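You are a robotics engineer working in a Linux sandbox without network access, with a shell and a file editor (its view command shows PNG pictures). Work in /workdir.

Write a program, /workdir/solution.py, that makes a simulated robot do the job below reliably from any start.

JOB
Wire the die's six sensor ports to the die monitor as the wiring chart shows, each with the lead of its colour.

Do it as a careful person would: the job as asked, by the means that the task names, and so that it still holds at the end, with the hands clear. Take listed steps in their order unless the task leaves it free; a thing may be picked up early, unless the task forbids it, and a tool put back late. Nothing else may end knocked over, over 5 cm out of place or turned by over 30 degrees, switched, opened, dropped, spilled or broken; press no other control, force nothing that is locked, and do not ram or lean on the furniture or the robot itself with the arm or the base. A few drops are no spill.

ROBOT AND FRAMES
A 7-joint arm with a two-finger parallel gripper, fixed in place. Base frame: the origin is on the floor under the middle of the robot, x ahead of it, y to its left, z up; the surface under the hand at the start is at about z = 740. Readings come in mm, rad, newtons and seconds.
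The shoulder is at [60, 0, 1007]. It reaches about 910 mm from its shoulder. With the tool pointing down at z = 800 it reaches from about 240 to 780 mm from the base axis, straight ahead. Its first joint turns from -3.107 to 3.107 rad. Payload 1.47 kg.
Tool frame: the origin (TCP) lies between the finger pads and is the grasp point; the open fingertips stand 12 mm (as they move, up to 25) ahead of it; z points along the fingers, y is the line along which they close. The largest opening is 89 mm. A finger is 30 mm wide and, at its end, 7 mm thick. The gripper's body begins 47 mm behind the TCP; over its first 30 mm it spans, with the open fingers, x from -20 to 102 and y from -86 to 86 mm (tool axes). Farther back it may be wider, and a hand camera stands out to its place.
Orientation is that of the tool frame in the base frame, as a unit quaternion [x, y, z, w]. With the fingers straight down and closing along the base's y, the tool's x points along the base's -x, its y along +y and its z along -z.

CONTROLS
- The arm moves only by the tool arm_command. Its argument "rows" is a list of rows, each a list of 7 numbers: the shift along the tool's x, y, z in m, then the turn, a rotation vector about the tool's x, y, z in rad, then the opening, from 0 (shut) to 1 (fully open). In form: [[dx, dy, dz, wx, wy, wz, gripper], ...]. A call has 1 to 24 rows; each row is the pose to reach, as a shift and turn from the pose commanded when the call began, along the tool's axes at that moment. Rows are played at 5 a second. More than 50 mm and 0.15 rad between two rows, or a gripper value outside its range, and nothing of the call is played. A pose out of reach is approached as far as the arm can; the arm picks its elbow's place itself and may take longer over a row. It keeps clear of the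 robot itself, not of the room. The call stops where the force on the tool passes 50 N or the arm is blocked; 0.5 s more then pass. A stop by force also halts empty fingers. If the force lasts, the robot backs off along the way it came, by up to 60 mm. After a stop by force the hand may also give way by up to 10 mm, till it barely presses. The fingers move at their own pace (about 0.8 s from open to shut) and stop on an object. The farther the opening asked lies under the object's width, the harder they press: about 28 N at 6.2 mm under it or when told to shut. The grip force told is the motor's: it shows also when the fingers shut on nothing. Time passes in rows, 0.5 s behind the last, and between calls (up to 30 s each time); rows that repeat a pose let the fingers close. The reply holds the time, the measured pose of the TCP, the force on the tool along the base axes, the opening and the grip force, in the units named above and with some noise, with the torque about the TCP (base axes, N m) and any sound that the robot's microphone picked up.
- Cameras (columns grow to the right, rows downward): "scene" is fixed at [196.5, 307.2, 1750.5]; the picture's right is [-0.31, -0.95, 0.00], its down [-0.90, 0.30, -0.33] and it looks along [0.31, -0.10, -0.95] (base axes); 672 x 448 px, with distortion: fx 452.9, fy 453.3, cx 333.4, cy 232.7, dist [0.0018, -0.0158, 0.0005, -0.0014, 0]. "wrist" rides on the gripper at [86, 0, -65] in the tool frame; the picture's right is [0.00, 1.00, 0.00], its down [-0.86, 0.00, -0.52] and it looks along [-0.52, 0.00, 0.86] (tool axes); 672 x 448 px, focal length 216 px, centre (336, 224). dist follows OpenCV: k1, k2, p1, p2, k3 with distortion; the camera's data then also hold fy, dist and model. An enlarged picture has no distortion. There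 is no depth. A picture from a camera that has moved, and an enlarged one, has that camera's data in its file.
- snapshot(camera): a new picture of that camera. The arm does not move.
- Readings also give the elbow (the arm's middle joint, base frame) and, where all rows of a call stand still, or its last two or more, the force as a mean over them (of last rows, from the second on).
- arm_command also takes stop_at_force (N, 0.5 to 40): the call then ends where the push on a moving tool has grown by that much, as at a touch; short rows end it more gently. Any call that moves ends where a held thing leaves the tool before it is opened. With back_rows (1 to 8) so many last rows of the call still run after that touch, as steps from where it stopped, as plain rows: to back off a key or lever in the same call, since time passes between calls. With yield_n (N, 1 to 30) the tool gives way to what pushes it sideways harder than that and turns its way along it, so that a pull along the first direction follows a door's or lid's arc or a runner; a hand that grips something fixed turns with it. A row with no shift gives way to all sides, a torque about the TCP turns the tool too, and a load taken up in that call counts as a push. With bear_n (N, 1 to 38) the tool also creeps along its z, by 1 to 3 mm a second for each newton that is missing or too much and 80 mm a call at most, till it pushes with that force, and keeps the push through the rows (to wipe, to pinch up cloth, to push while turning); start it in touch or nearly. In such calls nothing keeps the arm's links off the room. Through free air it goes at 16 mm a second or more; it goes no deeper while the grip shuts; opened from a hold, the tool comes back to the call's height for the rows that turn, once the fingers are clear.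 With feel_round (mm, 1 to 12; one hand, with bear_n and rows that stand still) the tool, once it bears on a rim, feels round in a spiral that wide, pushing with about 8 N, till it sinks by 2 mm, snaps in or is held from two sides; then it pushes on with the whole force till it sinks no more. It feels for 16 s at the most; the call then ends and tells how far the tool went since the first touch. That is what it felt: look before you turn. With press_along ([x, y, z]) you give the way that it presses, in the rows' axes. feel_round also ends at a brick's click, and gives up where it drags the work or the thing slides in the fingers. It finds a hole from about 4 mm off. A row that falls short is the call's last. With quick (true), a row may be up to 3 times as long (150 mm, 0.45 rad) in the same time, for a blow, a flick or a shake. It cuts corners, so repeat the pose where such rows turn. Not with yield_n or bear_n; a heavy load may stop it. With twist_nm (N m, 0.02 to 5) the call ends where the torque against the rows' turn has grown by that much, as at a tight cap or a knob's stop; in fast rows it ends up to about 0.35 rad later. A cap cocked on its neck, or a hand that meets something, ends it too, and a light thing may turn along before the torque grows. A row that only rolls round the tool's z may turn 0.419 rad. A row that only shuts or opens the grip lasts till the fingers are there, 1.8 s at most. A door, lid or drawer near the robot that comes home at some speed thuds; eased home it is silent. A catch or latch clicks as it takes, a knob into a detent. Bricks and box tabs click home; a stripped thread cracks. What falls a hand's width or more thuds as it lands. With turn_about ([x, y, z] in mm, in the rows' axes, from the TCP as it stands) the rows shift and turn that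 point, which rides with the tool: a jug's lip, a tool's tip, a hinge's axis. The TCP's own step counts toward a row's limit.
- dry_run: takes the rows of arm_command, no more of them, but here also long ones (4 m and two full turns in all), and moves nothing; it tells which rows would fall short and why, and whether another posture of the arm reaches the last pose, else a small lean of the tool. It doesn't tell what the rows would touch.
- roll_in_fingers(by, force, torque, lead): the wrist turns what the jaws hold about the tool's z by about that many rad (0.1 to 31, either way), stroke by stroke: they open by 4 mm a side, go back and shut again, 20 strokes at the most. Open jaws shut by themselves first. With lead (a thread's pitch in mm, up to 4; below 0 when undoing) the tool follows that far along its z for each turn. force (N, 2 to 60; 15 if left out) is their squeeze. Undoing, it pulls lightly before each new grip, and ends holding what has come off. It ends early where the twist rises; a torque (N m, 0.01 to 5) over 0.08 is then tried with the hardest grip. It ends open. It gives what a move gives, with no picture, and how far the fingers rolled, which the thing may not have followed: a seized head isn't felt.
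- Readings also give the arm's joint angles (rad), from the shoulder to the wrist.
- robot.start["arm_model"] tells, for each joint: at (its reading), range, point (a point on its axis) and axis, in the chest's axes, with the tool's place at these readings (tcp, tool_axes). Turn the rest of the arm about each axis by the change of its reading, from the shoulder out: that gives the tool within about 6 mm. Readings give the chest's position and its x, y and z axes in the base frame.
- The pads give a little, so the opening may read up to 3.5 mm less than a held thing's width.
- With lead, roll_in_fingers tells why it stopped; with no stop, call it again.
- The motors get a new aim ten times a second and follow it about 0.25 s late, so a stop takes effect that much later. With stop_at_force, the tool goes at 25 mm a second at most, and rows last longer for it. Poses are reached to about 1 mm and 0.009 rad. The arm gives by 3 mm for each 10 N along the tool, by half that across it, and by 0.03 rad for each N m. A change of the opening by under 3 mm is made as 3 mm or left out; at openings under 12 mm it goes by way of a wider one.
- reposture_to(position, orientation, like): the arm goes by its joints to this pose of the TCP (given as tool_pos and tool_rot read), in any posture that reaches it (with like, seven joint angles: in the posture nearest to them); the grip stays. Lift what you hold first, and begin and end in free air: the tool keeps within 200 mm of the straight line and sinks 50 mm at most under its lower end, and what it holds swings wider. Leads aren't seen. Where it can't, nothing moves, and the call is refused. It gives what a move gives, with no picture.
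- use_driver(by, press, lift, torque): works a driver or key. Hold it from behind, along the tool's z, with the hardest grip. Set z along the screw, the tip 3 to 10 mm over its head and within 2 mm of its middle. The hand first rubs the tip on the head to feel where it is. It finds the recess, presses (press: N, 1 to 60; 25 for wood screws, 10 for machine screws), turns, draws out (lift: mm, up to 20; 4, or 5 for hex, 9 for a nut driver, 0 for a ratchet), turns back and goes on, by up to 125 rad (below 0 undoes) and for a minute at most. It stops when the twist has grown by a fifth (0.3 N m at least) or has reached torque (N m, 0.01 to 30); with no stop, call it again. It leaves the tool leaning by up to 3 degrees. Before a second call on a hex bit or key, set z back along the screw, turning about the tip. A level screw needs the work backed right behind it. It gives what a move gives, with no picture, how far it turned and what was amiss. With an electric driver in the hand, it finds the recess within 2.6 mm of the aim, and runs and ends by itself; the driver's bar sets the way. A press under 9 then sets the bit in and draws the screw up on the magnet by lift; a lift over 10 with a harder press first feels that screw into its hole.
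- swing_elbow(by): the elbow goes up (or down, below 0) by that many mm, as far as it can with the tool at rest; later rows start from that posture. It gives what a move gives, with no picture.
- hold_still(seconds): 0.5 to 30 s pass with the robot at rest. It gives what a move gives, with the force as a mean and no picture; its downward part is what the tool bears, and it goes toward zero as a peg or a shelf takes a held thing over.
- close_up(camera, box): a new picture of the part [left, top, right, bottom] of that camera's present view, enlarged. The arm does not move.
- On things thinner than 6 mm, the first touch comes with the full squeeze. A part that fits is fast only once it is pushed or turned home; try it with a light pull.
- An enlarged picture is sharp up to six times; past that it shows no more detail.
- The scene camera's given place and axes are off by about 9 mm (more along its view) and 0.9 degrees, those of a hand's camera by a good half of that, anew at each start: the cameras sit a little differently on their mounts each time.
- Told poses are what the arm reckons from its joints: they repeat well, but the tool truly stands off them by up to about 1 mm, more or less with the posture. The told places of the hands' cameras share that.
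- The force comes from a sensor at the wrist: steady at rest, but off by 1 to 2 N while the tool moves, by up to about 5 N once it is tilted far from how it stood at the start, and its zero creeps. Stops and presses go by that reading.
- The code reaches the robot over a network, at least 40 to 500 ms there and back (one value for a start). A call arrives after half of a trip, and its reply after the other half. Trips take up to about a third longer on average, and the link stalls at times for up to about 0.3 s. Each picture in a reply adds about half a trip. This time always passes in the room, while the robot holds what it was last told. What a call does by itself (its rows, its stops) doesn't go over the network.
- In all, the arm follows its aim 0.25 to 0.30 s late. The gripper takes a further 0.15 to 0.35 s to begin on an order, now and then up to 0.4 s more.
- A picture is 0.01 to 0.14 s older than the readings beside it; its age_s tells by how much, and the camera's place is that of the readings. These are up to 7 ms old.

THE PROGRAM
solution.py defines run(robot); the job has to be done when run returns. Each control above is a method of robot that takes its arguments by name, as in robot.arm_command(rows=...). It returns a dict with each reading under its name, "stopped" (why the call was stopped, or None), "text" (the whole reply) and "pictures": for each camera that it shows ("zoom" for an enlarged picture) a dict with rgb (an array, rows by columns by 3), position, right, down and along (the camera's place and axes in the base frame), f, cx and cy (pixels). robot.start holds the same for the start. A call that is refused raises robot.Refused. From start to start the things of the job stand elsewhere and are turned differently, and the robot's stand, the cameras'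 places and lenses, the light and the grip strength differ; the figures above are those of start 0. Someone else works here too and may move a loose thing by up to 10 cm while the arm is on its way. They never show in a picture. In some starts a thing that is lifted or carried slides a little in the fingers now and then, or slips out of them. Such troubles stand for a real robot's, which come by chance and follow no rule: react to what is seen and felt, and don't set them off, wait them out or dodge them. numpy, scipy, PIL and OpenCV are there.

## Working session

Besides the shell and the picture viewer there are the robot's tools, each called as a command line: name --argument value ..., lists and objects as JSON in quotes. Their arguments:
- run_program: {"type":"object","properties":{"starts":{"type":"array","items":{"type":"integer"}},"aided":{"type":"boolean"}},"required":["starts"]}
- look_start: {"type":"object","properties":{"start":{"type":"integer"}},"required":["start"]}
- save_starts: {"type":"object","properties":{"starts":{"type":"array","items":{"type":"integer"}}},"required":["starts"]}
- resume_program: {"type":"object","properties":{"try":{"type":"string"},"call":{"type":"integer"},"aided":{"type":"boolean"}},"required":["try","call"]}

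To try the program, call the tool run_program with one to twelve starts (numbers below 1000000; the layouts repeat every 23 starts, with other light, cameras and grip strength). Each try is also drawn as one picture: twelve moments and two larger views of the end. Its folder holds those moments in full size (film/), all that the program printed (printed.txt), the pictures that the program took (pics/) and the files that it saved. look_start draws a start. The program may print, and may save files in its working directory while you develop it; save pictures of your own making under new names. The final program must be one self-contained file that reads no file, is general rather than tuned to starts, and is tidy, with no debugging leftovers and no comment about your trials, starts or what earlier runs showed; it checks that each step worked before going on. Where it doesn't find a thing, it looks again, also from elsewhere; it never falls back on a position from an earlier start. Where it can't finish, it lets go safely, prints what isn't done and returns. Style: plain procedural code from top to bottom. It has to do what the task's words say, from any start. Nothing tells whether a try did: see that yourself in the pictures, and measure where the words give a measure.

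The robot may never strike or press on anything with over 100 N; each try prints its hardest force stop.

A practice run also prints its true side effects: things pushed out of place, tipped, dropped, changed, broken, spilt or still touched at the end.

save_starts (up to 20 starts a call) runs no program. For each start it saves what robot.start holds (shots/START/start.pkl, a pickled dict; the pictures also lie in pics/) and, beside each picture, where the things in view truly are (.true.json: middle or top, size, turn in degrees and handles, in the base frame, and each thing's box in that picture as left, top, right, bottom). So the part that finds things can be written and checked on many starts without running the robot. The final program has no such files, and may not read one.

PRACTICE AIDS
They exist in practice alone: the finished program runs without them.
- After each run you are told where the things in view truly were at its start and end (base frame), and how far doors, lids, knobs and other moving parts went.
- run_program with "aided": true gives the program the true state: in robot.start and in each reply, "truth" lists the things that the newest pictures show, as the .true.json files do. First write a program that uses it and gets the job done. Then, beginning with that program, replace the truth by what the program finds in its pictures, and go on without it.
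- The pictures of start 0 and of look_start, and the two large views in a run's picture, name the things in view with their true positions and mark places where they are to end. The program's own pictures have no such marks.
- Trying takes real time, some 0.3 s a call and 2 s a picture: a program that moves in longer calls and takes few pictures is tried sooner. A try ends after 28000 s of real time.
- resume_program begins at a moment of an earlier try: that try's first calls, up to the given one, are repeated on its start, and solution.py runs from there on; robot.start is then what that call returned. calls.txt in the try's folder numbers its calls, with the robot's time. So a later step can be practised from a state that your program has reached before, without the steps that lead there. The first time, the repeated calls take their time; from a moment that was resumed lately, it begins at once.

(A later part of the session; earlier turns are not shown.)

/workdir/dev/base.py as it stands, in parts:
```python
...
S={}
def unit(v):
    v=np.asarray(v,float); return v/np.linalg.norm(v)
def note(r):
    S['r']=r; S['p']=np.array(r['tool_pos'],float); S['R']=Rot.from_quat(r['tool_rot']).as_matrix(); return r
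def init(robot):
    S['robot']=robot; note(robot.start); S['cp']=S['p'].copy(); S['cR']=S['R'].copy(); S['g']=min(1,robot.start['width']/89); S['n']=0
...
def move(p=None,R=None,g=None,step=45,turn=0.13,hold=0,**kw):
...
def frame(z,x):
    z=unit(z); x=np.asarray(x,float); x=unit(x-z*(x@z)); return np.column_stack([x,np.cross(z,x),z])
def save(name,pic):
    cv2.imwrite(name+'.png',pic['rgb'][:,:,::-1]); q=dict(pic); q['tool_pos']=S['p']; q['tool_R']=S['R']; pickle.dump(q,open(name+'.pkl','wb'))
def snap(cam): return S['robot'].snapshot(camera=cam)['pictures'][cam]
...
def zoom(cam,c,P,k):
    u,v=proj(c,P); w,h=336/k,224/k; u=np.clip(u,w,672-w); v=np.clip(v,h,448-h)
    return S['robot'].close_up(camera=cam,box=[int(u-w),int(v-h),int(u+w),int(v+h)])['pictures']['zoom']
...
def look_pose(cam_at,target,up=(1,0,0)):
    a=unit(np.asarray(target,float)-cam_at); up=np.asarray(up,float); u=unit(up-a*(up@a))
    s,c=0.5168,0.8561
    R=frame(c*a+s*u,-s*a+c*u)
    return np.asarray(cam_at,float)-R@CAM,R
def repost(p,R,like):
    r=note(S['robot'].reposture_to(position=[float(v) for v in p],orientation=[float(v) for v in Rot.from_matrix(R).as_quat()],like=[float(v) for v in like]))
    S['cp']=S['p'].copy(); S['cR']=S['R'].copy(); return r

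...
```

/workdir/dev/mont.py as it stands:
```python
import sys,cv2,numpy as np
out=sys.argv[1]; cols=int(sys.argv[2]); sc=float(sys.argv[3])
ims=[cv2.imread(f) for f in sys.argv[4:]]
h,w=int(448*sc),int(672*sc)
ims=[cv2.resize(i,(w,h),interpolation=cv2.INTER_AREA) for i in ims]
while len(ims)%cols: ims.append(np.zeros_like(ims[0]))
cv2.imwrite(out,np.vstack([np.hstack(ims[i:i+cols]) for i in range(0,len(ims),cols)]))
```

```bash
cd /workdir; cat dev/base.py > dev/exp1.py; cat >> dev/exp1.py <<'EOF'
def still(n=2,**kw):
    return note(S['robot'].arm_command(rows=[[0,0,0,0,0,0,S['g']]]*n,**kw))
def short(r): print(' | '.join(l for l in r['text'].split('\n') if not l.startswith(('chest','elbow','joint','tool_rot','gripper_f','mean'))))
def things(r): return r['truth']['things'] if isinstance(r['truth'],dict) else r['truth']
tau=np.radians(25); s,c=np.sin(tau),np.cos(tau); C=np.array([7.3,0,21.4]); a=np.array([-c,0,s])
die=np.array([672.2,131.8,790])+np.arange(6)[:,None]*np.array([-8.56,-34.92,0])+[.8,-1,0]
mon=np.array([671.4,231.1,790])+(5-np.arange(6))[:,None]*np.array([-5.42,35.46,0])+[.8,-1,0]
def over(name):
    p,R=look_pose([430,170,1200],[480,170,740]); repost(p,R,[0.3,-0.5,0,2.2,0,0.8,0.3])
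    c=snap('wrist'); save(name,zoom('wrist',c,[600,190,760],1.6))
    T=[]
    for b in ([0,0,336,448],[336,0,672,448],[0,200,336,300],[336,200,672,300]):
        T+=things(S['robot'].close_up(camera='wrist',box=b))
    return T
def pick(T,col,side):
    P=[t for t in T if t['name']==col+' plug' and t['tilt']>45]
    if not P: print('no plug',col); return False
    q=max(P,key=lambda t:side*t['centre'][1]); print(col,q)
    y=np.radians(q['yaw']); t=np.array([-np.sin(y),np.cos(y),0]); t*=np.sign(t[1])*side
    G=np.array(q['centre'])-8*t; G[2]=747.5
    R=frame(-c*UP+s*t,-t); p=G-R@C
    move(p+150*UP,R,g=0.3); move(p+10*UP); r=move(p-3*UP,step=3,stop_at_force=4); move(S['p']+1.3*UP); r=move(g=0); short(r)
    move(S['cp']+130*UP); return True
def insert(row,i,name):
    h=unit(np.cross(row[0]-row[5],UP)); R=frame(c*h-s*UP,UP); p=row[i]-R@(C+36*a)
    r=move(p+70*UP-60*h,R); move(p+25*UP,R); short(S['r']); w=snap('wrist'); save(name,w)
    move(p+4*UP,hold=1)
    r=still(8,bear_n=18,press_along=list(map(float,a)),feel_round=5); short(r)
    S['cp']=S['p'].copy()
    r=still(4,bear_n=1,press_along=list(map(float,a))); short(r)
    r=move(g=.3); S['cp']=S['p'].copy(); r=move(S['cp']-60*R[:,2]); r=move(S['cp']-60*h+30*UP); short(r); r=move(S['cp']+120*UP)
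W={'yellow':(0,3),'blue':(1,0),'red':(2,5),'green':(3,1),'white':(4,4),'orange':(5,2)}
def run(robot):
    init(robot); k=0
    for col,end in PLAN:
        T=over(f'o{k:02d}')
        if pick(T,col,-1 if end==0 else 1): insert([die,mon][end],W[col][end],f'i{k:02d}')
        k+=1
    over(f'o{k:02d}')
EOF
cp dev/exp1.py solution.py; echo "PLAN=[(c,e) for c in ['red','yellow','white','green','blue','orange'] for e in (0,1)]" >> solution.py
```

```text
(no output)
```

run_program --starts '[8]' --aided true

```text
start 8: the program ran to its end; ended at 426 s after 251 calls; force stops 1, the hardest at 50 N; side effects: none; picture: runs/008_start8/film.png
truly, at the start (base frame, mm): yellow lead middle [486.0, 180.0, 743.0]; yellow plug middle [486.0, 452.0, 747.0], turned 0.0 degrees; yellow plug middle [486.0, -92.0, 747.0], turned -180.0 degrees; blue lead middle [365.0, 168.0, 743.0]; blue plug middle [367.0, 420.0, 747.0], turned 180.0 degrees; blue plug middle [364.0, -84.0, 747.0], turned -1.0 degrees; red lead middle [570.0, 152.0, 743.0]; red plug middle [578.0, 424.0, 747.0], turned -2.0 degrees; red plug middle [559.0, -119.0, 747.0], turned 178.0 degrees; green lead middle [450.0, 169.0, 743.0]; green plug middle [449.0, 420.0, 747.0], turned 0.0 degrees; green plug middle [450.0, -83.0, 747.0], turned -179.0 degrees; white lead middle [550.0, 301.0, 743.0]; white plug middle [562.0, 553.0, 747.0], turned -3.0 degrees; white plug middle [538.0, 50.0, 747.0], turned 178.0 degrees; orange lead middle [420.0, 222.0, 743.0]
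truly, at the end (base frame, mm): yellow lead middle [612.0, 316.0, 794.0]; yellow plug middle [545.0, 557.0, 748.0], turned 0.0 degrees; yellow plug middle [674.0, 131.0, 808.0], turned 164.0 degrees; blue lead middle [674.0, 265.0, 911.0]; blue plug middle [644.0, 406.0, 808.0], turned 87.0 degrees; blue plug middle [664.0, 96.0, 809.0], turned 174.0 degrees; red lead middle [646.0, 206.0, 816.0]; red plug middle [594.0, 428.0, 748.0], turned 1.0 degrees; red plug middle [657.0, 60.0, 808.0], turned 154.0 degrees; green lead middle [671.0, 207.0, 899.0]; green plug middle [650.0, 371.0, 808.0], turned 87.0 degrees; green plug middle [647.0, 26.0, 809.0], turned 159.0 degrees; white lead middle [635.0, 175.0, 794.0]; white plug middle [578.0, 405.0, 748.0], turned 8.0 degrees; white plug middle [640.0, -8.0, 813.0], turned 166.0 degrees; orange lead middle [420.0, 222.0, 743.0]
5.0]}
STOP stopped in row 5: the force on the tool changed by as much as was asked; the commanded pose now lies on the row's line, as far along as the tool got
time: 355.5 | tool_pos: [365.3, -73.2, 769.6] | contact_force: [0.1, -0.4, -0.3] | moment: [0.05, 0.01, -0.01] | width: 14.8 | stops so far: 1, the hardest at 50 N
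time: 362.7 | tool_pos: [642.5, 102.3, 853.6] | contact_force: [-0.4, -0.4, -0.7] | moment: [-0.03, -0.1, 0.01] | width: 14.8 | stops so far: 1, the hardest at 50 N
time: 370.2 | tool_pos: [641.0, 101.6, 816.7] | contact_force: [1.0, -0.4, -0.4] | moment: [0.0, -0.03, 0.0] | width: 14.8 | the tool went since the first touch: [-1.2, 0.3, -8.7] | heard: snap | stops so far: 1, the hardest at 50 N | stopped in row 8: it sank and bears again, or is held from two sides; the commanded pose is now the measured one
time: 371.9 | tool_pos: [641.0, 101.6, 816.7] | contact_force: [-0.3, -0.5, 2.6] | moment: [-0.02, -0.03, 0.0] | width: 14.8 | stops so far: 1, the hardest at 50 N
time: 375.8 | tool_pos: [526.8, 132.8, 861.4] | contact_force: [0.1, -0.5, -0.6] | moment: [-0.01, -0.09, 0.03] | width: 26.8 | stops so far: 1, the hardest at 50 N
blue {'name': 'blue plug', 'centre': [385.0, 384.0, 748.0], 'size': [15.0, 15.0, 56.0], 'yaw': 51.0, 'tilt': 90, 'foot_top_z': [739.0, 756.0]}
STOP stopped in row 5: the force on the tool changed by as much as was asked; the commanded pose now lies on the row's line, as far along as the tool got
time: 392.4 | tool_pos: [391.5, 376.9, 770.1] | contact_force: [0.1, -0.2, -0.4] | moment: [0.07, 0.03, 0.02] | width: 14.8 | stops so far: 1, the hardest at 50 N
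time: 399.1 | tool_pos: [622.2, 404.1, 852.8] | contact_force: [0.1, 0.5, -0.7] | moment: [-0.04, -0.06, -0.07] | width: 14.8 | stops so far: 1, the hardest at 50 N
time: 405.4 | tool_pos: [620.8, 402.8, 815.7] | contact_force: [0.9, 0.3, -0.6] | moment: [-0.01, -0.05, 0.01] | width: 14.8 | the tool went since the first touch: [-1.9, 0.0, -9.2] | heard: snap | stops so far: 1, the hardest at 50 N | stopped in row 8: it sank and bears again, or is held from two sides; the commanded pose is now the measured one
time: 407.1 | tool_pos: [620.8, 402.8, 815.6] | contact_force: [-0.4, -0.5, 2.4] | moment: [-0.03, -0.05, 0.0] | width: 14.8 | stops so far: 1, the hardest at 50 N
time: 411.3 | tool_pos: [502.8, 387.6, 860.2] | contact_force: [0.1, 0.2, -0.3] | moment: [-0.02, -0.05, -0.04] | width: 26.8 | stops so far: 1, the hardest at 50 N
no plug orange
no plug orange
```

```bash
cd /workdir; f=runs/008_start8; grep -vE "^STOP stopped in row .: the force on the tool changed" $f/printed.txt | sed 's/| moment[^|]*//; s/| stops so far[^|]*//; s/; the commanded.*//'| grep -E "plug|went|STOP|width: [0-9]\." | cut -c1-290; python3 dev/mont.py pics/v.png 3 .7 $f/o0[1-9].png $f/o10.png $f/i07.png $f/i09.png
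```

```text
red {'name': 'red plug', 'centre': [559.0, -119.0, 747.0], 'size': [15.0, 15.0, 56.0], 'yaw': 178.0, 'tilt': 90, 'foot_top_z': [739.0, 756.0]}
time: 31.2 | tool_pos: [632.7, 66.1, 816.8] | contact_force: [0.1, -0.1, 0.2] | width: 14.8 | the tool went since the first touch: [-1.4, 0.3, -8.9] | heard: snap | stopped in row 8: it sank and bears again, or is held from two sides
red {'name': 'red plug', 'centre': [595.0, 426.0, 748.0], 'size': [15.0, 15.0, 56.0], 'yaw': 1.0, 'tilt': 90, 'foot_top_z': [737.0, 758.0]}
STOP stopped in row 4: the force on the tool passed its limit at 50 N (the readings are from after the stop)
time: 65.5 | tool_pos: [651.2, 226.3, 852.9] | contact_force: [0.1, 0.2, -0.7] | width: 0.0 
time: 81.8 | tool_pos: [641.5, 235.8, 813.3] | contact_force: [2.7, 0.7, 5.0] | width: 0.0 | the tool went since the first touch: [-9.7, 9.2, -0.1] 
time: 83.4 | tool_pos: [639.1, 235.2, 813.6] | contact_force: [1.1, 0.6, 2.4] | width: 0.0 
yellow {'name': 'yellow plug', 'centre': [486.0, -92.0, 747.0], 'size': [15.0, 15.0, 56.0], 'yaw': -180.0, 'tilt': 90, 'foot_top_z': [740.0, 755.0]}
time: 119.5 | tool_pos: [651.2, 135.9, 814.3] | contact_force: [0.7, 0.0, 0.0] | width: 14.8 | the tool went since the first touch: [0.0, 0.4, -10.0] | heard: snap | stopped in row 8: it sank and bears again, or is held from two sides
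yellow {'name': 'yellow plug', 'centre': [543.0, 545.0, 748.0], 'size': [15.0, 15.0, 56.0], 'yaw': 11.0, 'tilt': 90, 'foot_top_z': [739.0, 756.0]}
time: 141.8 | tool_pos: [545.4, 534.0, 783.0] | contact_force: [0.7, -0.2, 0.9] | width: 0.0 
time: 148.6 | tool_pos: [639.1, 298.6, 852.5] | contact_force: [-0.1, 0.6, 0.0] | width: 0.0 
time: 168.7 | tool_pos: [644.3, 298.1, 813.3] | contact_force: [-1.6, 4.6, 7.6] | width: 0.0 | the tool went since the first touch: [5.2, -0.5, -0.2] 
time: 170.3 | tool_pos: [644.4, 298.2, 813.5] | contact_force: [2.2, 6.5, 0.4] | width: 0.0 
white {'name': 'white plug', 'centre': [538.0, 50.0, 748.0], 'size': [15.0, 15.0, 56.0], 'yaw': 177.0, 'tilt': 90, 'foot_top_z': [740.0, 755.0]}
time: 207.5 | tool_pos: [618.2, -4.1, 818.9] | contact_force: [-0.3, 0.5, -0.2] | width: 14.8 | the tool went since the first touch: [0.8, -0.4, -6.8] | stopped in row 8: it sank and bears again, or is held from two sides
white {'name': 'white plug', 'centre': [582.0, 399.0, 747.0], 'size': [15.0, 15.0, 56.0], 'yaw': 7.0, 'tilt': 90, 'foot_top_z': [738.0, 757.0]}
time: 230.2 | tool_pos: [596.3, 394.0, 805.4] | contact_force: [-0.1, -1.1, 3.0] | width: 0.0 
time: 237.2 | tool_pos: [645.6, 263.7, 852.7] | contact_force: [-0.1, 0.0, -0.1] | width: 0.0 
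time: 257.3 | tool_pos: [649.4, 269.0, 817.1] | contact_force: [-2.9, 1.2, 8.1] | width: 0.0 | the tool went since the first touch: [2.7, 5.2, -0.1] 
time: 258.9 | tool_pos: [649.6, 266.7, 817.4] | contact_force: [-0.4, 1.0, 2.2] | width: 0.0 
green {'name': 'green plug', 'centre': [450.0, -83.0, 747.0], 'size': [15.0, 15.0, 56.0], 'yaw': -179.0, 'tilt': 90, 'foot_top_z': [740.0, 755.0]}
time: 296.6 | tool_pos: [623.8, 31.7, 815.0] | contact_force: [0.8, -0.8, -0.3] | width: 14.8 | the tool went since the first touch: [-1.8, 0.6, -10.4] | heard: snap | stopped in row 8: it sank and bears again, or is held from two sides
green {'name': 'green plug', 'centre': [443.0, 370.0, 748.0], 'size': [15.0, 15.0, 56.0], 'yaw': 38.0, 'tilt': 90, 'foot_top_z': [739.0, 756.0]}
time: 332.5 | tool_pos: [626.9, 367.3, 816.2] | contact_force: [0.9, 0.6, -0.2] | width: 14.8 | the tool went since the first touch: [-1.7, -1.5, -11.1] | heard: snap | stopped in row 8: it sank and bears again, or is held from two sides
blue {'name': 'blue plug', 'centre': [364.0, -84.0, 747.0], 'size': [15.0, 15.0, 56.0], 'yaw': -1.0, 'tilt': 90, 'foot_top_z': [740.0, 755.0]}
time: 370.2 | tool_pos: [641.0, 101.6, 816.7] | contact_force: [1.0, -0.4, -0.4] | width: 14.8 | the tool went since the first touch: [-1.2, 0.3, -8.7] | heard: snap | stopped in row 8: it sank and bears again, or is held from two sides
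blue {'name': 'blue plug', 'centre': [385.0, 384.0, 748.0], 'size': [15.0, 15.0, 56.0], 'yaw': 51.0, 'tilt': 90, 'foot_top_z': [739.0, 756.0]}
time: 405.4 | tool_pos: [620.8, 402.8, 815.7] | contact_force: [0.9, 0.3, -0.6] | width: 14.8 | the tool went since the first touch: [-1.9, 0.0, -9.2] | heard: snap | stopped in row 8: it sank and bears again, or is held from two sides
no plug orange
no plug orange
```

View /workdir/pics/v.png

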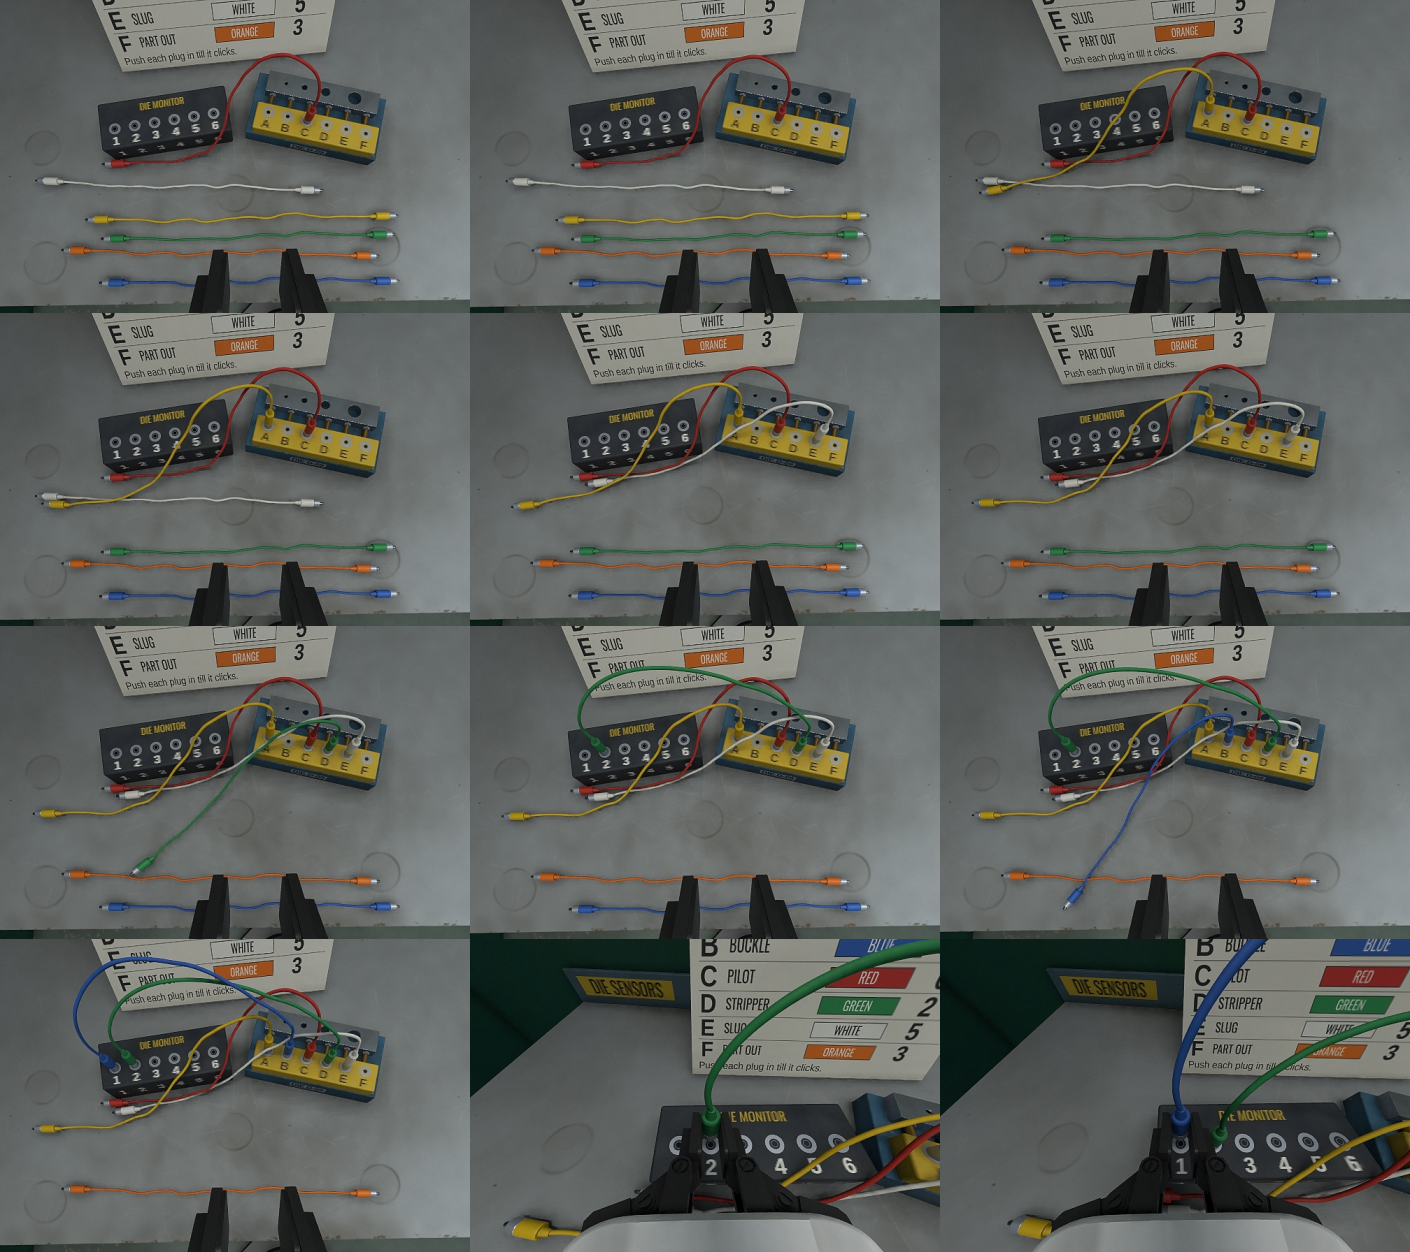

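```bash
mkdir -p /workdir/src; cd /workdir; cat > src/a_head.py <<'EOF'
"""Wire the die's sensor ports to the die monitor as the wiring chart shows.

Lengths are in mm and angles in rad, in the base frame unless said otherwise.
"""
import cv2
import numpy as np
from scipy import ndimage
from scipy.optimize import least_squares, linear_sum_assignment
from scipy.spatial.transform import Rotation

UP = np.array([0.0, 0.0, 1.0])
DEG = np.pi / 180

# The hand, in the tool frame.
FULL_OPENING = 89.0
CAMERA_MOUNT = np.array([86.0, 0.0, -64.5])
CAMERA_LEAN = 31.1 * DEG
FINGER_TIP, FINGER_HALF_WIDTH = 25.0, 15.0

# The ports.
PORT_PITCH, PORT_RADIUS, BOX_HEIGHT = 36.0, 11.0, 50.0

COLOURS = ("red", "orange", "yellow", "green", "blue", "white")

state = {}


def unit(v):
    v = np.asarray(v, float)
    return v / max(np.linalg.norm(v), 1e-9)


def wrap(angle):
    return (angle + np.pi) % (2 * np.pi) - np.pi


def azimuth(v):
    return np.arctan2(v[1], v[0])


def heading(angle):
    return np.array([np.cos(angle), np.sin(angle), 0.0])


EOF
cat > src/b_arm.py <<'EOF'
# ---------------------------------------------------------------- moving the arm

def hand_axes(angles):
    """Tool axes for (yaw, tilt, roll).

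    Yaw is the bearing of the hand's camera side, tilt swings the fingers from
    straight down toward that side, and roll leans the hand sideways.
    """
    yaw, tilt, roll = angles
    return Rotation.from_euler("ZXY", [yaw, roll, -tilt]).as_matrix() * [1, -1, -1]


def hand_angles(axes):
    yaw, roll, tilt = Rotation.from_matrix(axes * [1, -1, -1]).as_euler("ZXY")
    return np.array([yaw, -tilt, roll])


def note(reply):
    """Keep the readings of a reply; the yaw is counted on without jumps."""
    state["reply"] = reply
    state["pos"] = np.array(reply["tool_pos"], float)
    state["axes"] = Rotation.from_quat(reply["tool_rot"]).as_matrix()
    angles = hand_angles(state["axes"])
    around = state.get("yaw_near", azimuth(state["pos"]))
    angles[0] = around + wrap(angles[0] - around)
    state["angles"], state["yaw_near"] = angles, angles[0]
    return reply


def arm_frames(joints):
    """Tool position, tool axes, joint points and joint axes at these joint angles."""
    model = state["model"]
    turn, shift, points, axes = np.eye(3), state["chest"], [], []
    for at, point, axis, joint in zip(model["at"], model["point"], model["axis"], joints):
        points.append(turn @ point + shift)
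        axes.append(turn @ axis)
        step = cv2.Rodrigues(unit(axis) * (joint - at))[0]
        shift = shift + turn @ (point - step @ point)
        turn = turn @ step
    return turn @ model["tcp"] + shift, turn @ np.transpose(model["tool_axes"]), np.array(points), np.array(axes)


def posture_for(pos, angles):
    """Joint angles, elbow up and clear of the joints' ends, that reach a pose; None if there are none."""
    low, high = np.transpose(state["model"]["range"]) + [[0.1], [-0.1]]
    low[3] = 0.62
    bearing = azimuth(pos - [60, 0, 0])
    easy = np.clip([bearing, 0.3, 0, 1.9, 0, 0.9 - max(angles[1], 0), bearing - angles[0]], low, high)
    goal, joints = hand_axes(angles), easy.copy()
    for step in range(60):
        at, axes, points, pivots = arm_frames(joints)
        miss = np.r_[(pos - at) / 300, cv2.Rodrigues(goal @ axes.T)[0].ravel()]
        if step > 12 and np.linalg.norm(miss) < 0.003:
            return joints
        jacobian = np.hstack([np.cross(pivots, at - points) / 300, pivots]).T
        jacobian *= np.where((joints <= low) | (joints >= high), 0.3, 1.0)
        inverse = jacobian.T @ np.linalg.inv(jacobian @ jacobian.T + 0.002 * np.eye(6))
        change = inverse @ miss
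        if step < 12:
            change += 0.2 * (np.eye(7) - inverse @ jacobian) @ (easy - joints)
        joints = np.clip(joints + change / max(1, np.abs(change).max() / 0.4), low, high)
    return None


def play(rows, **options):
    rows = [[float(v) for v in row] for row in rows]
    return note(state["robot"].arm_command(rows=rows, **options))


def glide(pos, angles=None, opening=None, step=40.0, **options):
    """Go straight to a pose, easing in and out. True if nothing stopped the arm."""
    pos = np.array(pos, float)
    angles = state["angles"].copy() if angles is None else np.array(angles, float)
    if opening is not None:
        state["grip"] = opening / FULL_OPENING
    while True:
        start, start_angles, axes = state["pos"], state["angles"], state["axes"]
        size = max(np.linalg.norm(pos - start) / step, np.abs(angles - start_angles).sum() / 0.13)
        part = min(1.0, 17 / max(size, 1e-6))
        count = max(1, int(np.ceil(size * part * 1.3)))
        even = np.arange(1, count + 1) / count
        rows = []
        for share in part * (even - 0.3 * np.sin(2 * np.pi * even) / (2 * np.pi)):
            turn = axes.T @ hand_axes(start_angles + share * (angles - start_angles))
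            rows.append([*(axes.T @ (pos - start) * share / 1000), *Rotation.from_matrix(turn).as_rotvec(),
                         state["grip"]])
        state["yaw_near"] = start_angles[0] + part * (angles[0] - start_angles[0]) / 2
        if play(rows + rows[-1:], **options)["stopped"]:
            return False
        if part == 1.0:
            return np.linalg.norm(state["pos"] - pos) < 12


def set_opening(opening):
    state["grip"] = opening / FULL_OPENING
    return play([[0, 0, 0, 0, 0, 0, state["grip"]]] * 2)


def swing_to(pos, angles):
    """Go by the joints into an easy posture for a pose in free air."""
    joints = posture_for(pos, angles)
    if joints is None:
        return False
    robot = state["robot"]
    try:
        reply = robot.reposture_to(position=[float(v) for v in pos], like=[float(v) for v in joints],
                                   orientation=Rotation.from_matrix(hand_axes(angles)).as_quat().tolist())
    except robot.Refused:
        return False
    state["yaw_near"] = angles[0]
    note(reply)
    return np.linalg.norm(state["pos"] - pos) < 12


def viewing_pose(eye, yaw, lean):
    """The tool pose that puts the camera at eye, looking down and by lean toward yaw."""
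    angles = np.array([yaw, CAMERA_LEAN + lean, 0.0])
    return np.asarray(eye, float) - hand_axes(angles) @ CAMERA_MOUNT, angles


EOF
cat > src/c_cam.py <<'EOF'
# ---------------------------------------------------------------- pictures

def corrected(view, mount=None):
    """The view with the camera's place put right by the mount's error (shift, turn; camera axes)."""
    mount = state["mount"] if mount is None else mount
    eye, axes = view["told"]
    return dict(view, eye=eye + axes @ mount[:3], axes=axes @ cv2.Rodrigues(mount[3:6])[0])


def as_view(picture):
    axes = np.column_stack([picture["right"], picture["down"], picture["along"]])
    return corrected({"rgb": picture["rgb"], "f": picture["f"], "centre": np.array([picture["cx"], picture["cy"]]),
                      "told": (np.array(picture["position"], float), axes)})


def project(view, points):
    local = (points - view["eye"]) @ view["axes"]
    return view["centre"] + view["f"] * local[..., :2] / np.maximum(local[..., 2:], 1.0)


def at_height(view, pixels, z):
    """Where the rays through these pixels meet the level z."""
    flat = (np.asarray(pixels, float) - view["centre"]) / view["f"]
    rays = flat @ view["axes"][:, :2].T + view["axes"][:, 2]
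    return view["eye"] + rays * ((z - view["eye"][2]) / rays[..., 2:])


def sample(image, view, points):
    """An image of this view, read at a two-dimensional array of points."""
    pixels = (project(view, points) - 0.5).astype(np.float32)
    return cv2.remap(image, pixels[..., 0], pixels[..., 1], cv2.INTER_LINEAR)


def level_grid(middle, half_x, half_y, spacing):
    """Points on a level plane, laid out as the robot sees the bench: x upward, y to the left."""
    x = middle[0] + np.arange(half_x, -half_x, -spacing)[:, None]
    y = middle[1] + np.arange(half_y, -half_y, -spacing)[None, :]
    return np.stack(np.broadcast_arrays(x, y, middle[2]), axis=-1).astype(float)


def snapshot():
    return as_view(state["robot"].snapshot(camera="wrist")["pictures"]["wrist"])


def enlarge(view, points, most=6.0):
    """An enlarged picture of the part of the present view that holds these points."""
    height, width = view["rgb"].shape[:2]
    size = np.array([width, height], float)
    pixels = np.clip(project(view, np.asarray(points, float).reshape(-1, 3)), 0, size)
    low, high = pixels.min(axis=0), pixels.max(axis=0)
    half = size / 2 * np.clip(((high - low) / size).max(), 1 / most, 1)
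    middle = np.clip((low + high) / 2, half, size - half)
    box = [int(round(v)) for v in (*(middle - half), *(middle + half))]
    return as_view(state["robot"].close_up(camera="wrist", box=box)["pictures"]["zoom"])


def around(point, radius):
    return point + radius * np.vstack([np.eye(3), -np.eye(3)])


EOF
cat > src/d_ports.py <<'EOF'
# ---------------------------------------------------------------- ports

def find_rings(view, middle, half_x, half_y, spacing=0.7):
    """The rings of the free ports on the level of middle, as (point, how yellow it is around)."""
    grid = level_grid(middle, half_x, half_y, spacing)
    top = sample(view["rgb"], view, grid).astype(np.float32)
    n = int((PORT_RADIUS + 4) / spacing)
    radius = np.hypot(*np.mgrid[-n:n + 1, -n:n + 1]) * spacing
    ring = np.clip((PORT_RADIUS - radius) / spacing + 0.5, 0, 1) * np.clip((radius - 6) / spacing + 0.5, 0, 1)
    match = cv2.matchTemplate(top[..., 2], ring.astype(np.float32), cv2.TM_CCOEFF_NORMED)
    peaks = (match == ndimage.maximum_filter(match, n)) & (match > 0.68)
    rings = []
    for i, j in np.argwhere(peaks[1:-1, 1:-1]) + 1:
        fine = [0.5 * (a - c) / min(a - 2 * b + c, -1e-6) for a, b, c in (match[i - 1:i + 2, j], match[i, j - 1:j + 2])]
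        red, _, blue = np.median(top[i:i + 2 * n + 1, j:j + 2 * n + 1][radius > PORT_RADIUS + 2], axis=0)
        rings.append((grid[i + n, j + n] - spacing * np.array([*fine, 0]), (red - blue) / (red + blue + 20)))
    return rings


def row_ports(row):
    """The six ports of a row (x, y, z, bearing of its back), from left to right as seen from its front."""
    return row[:3] + np.outer(2.5 - np.arange(6), heading(row[3] + np.pi / 2)) * PORT_PITCH


def find_rows(rings):
    """The die's and the monitor's row of ports among the rings, as far as all six are seen."""
    rows = {}
    for name, yellow in (("die", True), ("monitor", False)):
        points = np.array([point for point, tint in rings if (tint > 0.25) == yellow])
        for left in points:
            for right in points:
                span = left - right
                if span[1] > 0 and abs(np.linalg.norm(span) / (5 * PORT_PITCH) - 1) < 0.08:
                    even = np.linspace(left, right, 6)
                    if np.linalg.norm(even[:, None] - points, axis=2).min(axis=1).max() < 3:
                        rows[name] = np.array([*(left + right) / 2, azimuth(span) - np.pi / 2])
    return rows


def sight_ports(view, name):
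    """The ports of a box that a view shows near their known places, as (index, point)."""
    ports = row_ports(state["rows"][name])
    sightings = []
    for point, tint in find_rings(view, state["rows"][name][:3], 75, 135):
        misses = np.linalg.norm(ports - point, axis=1)
        if misses.min() < 0.45 * PORT_PITCH and (tint > 0.25) == (name == "die"):
            sightings.append((misses.argmin(), point))
    return sightings


def calibrate(views):
    """Fit the camera's mount and both rows to the ports seen from several sides. Gives the usual miss."""
    names = list(state["rows"])
    seen = []
    for view in views:
        for k, name in enumerate(names):
            sightings = sight_ports(view, name)
            if len(sightings) >= 2:
                seen.append((view, k, [i for i, _ in sightings], project(view, np.array([p for _, p in sightings]))))

    def misses(guess):
        parts = [guess[:3] * 0.03, guess[3:6] * 15]
        for view, k, indices, pixels in seen:
            ports = row_ports(guess[6 + 4 * k:10 + 4 * k])[indices]
            scale = np.linalg.norm(ports - view["eye"], axis=1, keepdims=True) / view["f"]
            parts.append(((project(corrected(view, guess[:6]), ports) - pixels) * scale).ravel())
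        return np.concatenate(parts)

    fit = least_squares(misses, np.concatenate([state["mount"], *state["rows"].values()]), loss="soft_l1",
                        f_scale=0.7, x_scale="jac")
    state["mount"] = fit.x[:6]
    state["rows"] = {name: fit.x[6 + 4 * k:10 + 4 * k] for k, name in enumerate(names)}
    state["bench"] = np.mean([row[2] for row in state["rows"].values()]) - BOX_HEIGHT
    return np.percentile(np.abs(fit.fun), 75) if len(seen) >= len(views) else np.inf


def row_corners(name):
    return np.vstack([around(port, 18) for port in row_ports(state["rows"][name])[[0, 5]]])


def find_boxes():
    """Look down on the bench until both rows of ports are found."""
    level = state["bench"] + BOX_HEIGHT
    for x, y, lean in ((430, 170, 15), (500, 300, 10), (500, 0, 10), (380, 170, 0)):
        if not swing_to(*viewing_pose([x, y, level + 400], 0, lean * DEG)):
            continue
        whole, rows = snapshot(), {}
        for aside in (0, 200, -200):
            middle = np.array([x + 220, y + aside, level])
            view = enlarge(whole, around(middle, 200), 2.0)
            rows = {**find_rows(find_rings(view, middle, 260, 350, 1.0)), **rows}
            if len(rows) == 2:
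                state["rows"] = rows
                return True
    return False


def survey_ports():
    """Find both boxes, then view their ports from several sides to calibrate the hand camera."""
    for _ in range(2):
        if not find_boxes():
            continue
        views = []
        for name, yaw, lean, back, height in (("die", 0, 30, 130, 190), ("die", 70, -15, 10, 260),
                                              ("die", -50, 15, 110, 220), ("monitor", 0, 30, 130, 190),
                                              ("monitor", -70, -15, 10, 260), ("monitor", 60, 15, 110, 220)):
            middle = state["rows"][name][:3]
            eye = middle - heading(yaw * DEG) * back - [40, 0, 0] + UP * height
            if swing_to(*viewing_pose(eye, yaw * DEG, lean * DEG)):
                views.append(enlarge(snapshot(), row_corners(name)))
        if len(views) >= 4:
            calibrate(views)
            if calibrate([corrected(view) for view in views]) < 1.5:
                return True
    return False


EOF
cat > dev/dbg.py <<'EOF'


import pickle as _pk
def _begin(robot):
    state.clear()
    state.update(robot=robot, model={k: np.array(v, float) for k, v in robot.start["arm_model"].items()},
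                 chest=np.array(robot.start["chest position"], float), grip=1.0, mount=np.zeros(6), bench=740.0)
    note(robot.start)
def _dump(name, obj):
    _pk.dump(obj, open(name + '.pkl', 'wb'))
def _things(r):
    t = r.get('truth') or []
    return t['things'] if isinstance(t, dict) else t
EOF
cat > dev/collect.py <<'EOF'
def run(robot):
    np.set_printoptions(precision=2, suppress=True, linewidth=200)
    _begin(robot)
    T=[t for t in _things(robot.start)]
    print(survey_ports(), state['mount'][:3], state['mount'][3:]/DEG, state['rows'], state['bench'])
    D={k:state[k] for k in ('mount','rows','bench')}
    mid=np.mean([r[:3] for r in state['rows'].values()],axis=0)
    D['chart']=[]
    for dy in (0,120):
        print(swing_to(*viewing_pose(mid+[-110,dy,290],0,35*DEG)))
        w=snapshot(); D['chart'].append((w,enlarge(w,[mid+[230,260,230],mid+[230,-260,230],mid+[60,0,-50]])))
    D['over']=[]
    for dy in (-150,150):
        print(swing_to(*viewing_pose(mid+[-250,dy,400],0,0)))
        w=snapshot(); tiles=[]
        for y in (-380,0,380):
            c=np.array([mid[0]-130,mid[1]+y,740]); v=enlarge(w,[c+[230,200,0],c-[230,200,0]]); tiles.append(v)
        D['over'].append((w,tiles))
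    D['truth']=T; D['near']=[]
    set_opening(26)
    plugs=[t for t in T if t['name'].endswith('plug')]
    rng=np.random.default_rng(int(mid[0]*10))
    plugs=[t for t in plugs if t['name'][0]=='w' or t['centre'][2]>749 or rng.random()<.45]
    for t in plugs:
        lead=[l for l in T if l['name']==t['name'].replace('plug','lead')][0]
        c=np.array(t['centre']); cs=np.array(lead['corners']); k=cs[np.linalg.norm(cs-c,axis=1).argmin()]
        y=t['yaw']*DEG; d=np.array([-np.sin(y),np.cos(y),0]); d*=np.sign(d@(c-np.array(lead['centre'])))
        b=azimuth(c); yaw=b+wrap(azimuth(-d)-b); ang=np.array([yaw,-25*DEG,0])
        p=c-8*d-hand_axes(ang)@[7.3,0,21.4]
        glide([*state['pos'][:2],max(state['pos'][2],930)])
        if not swing_to(p+150*UP,ang): print('no reach',t); continue
        vs=[enlarge(snapshot(),around(c,45))]
        if glide(p+55*UP): vs.append(enlarge(snapshot(),around(c,35)))
        D['near'].append((t,d,vs))
    _dump('data',D)
EOF
cat src/[a-d]_*.py dev/dbg.py dev/collect.py > solution.py
```

```text
(no output)
```

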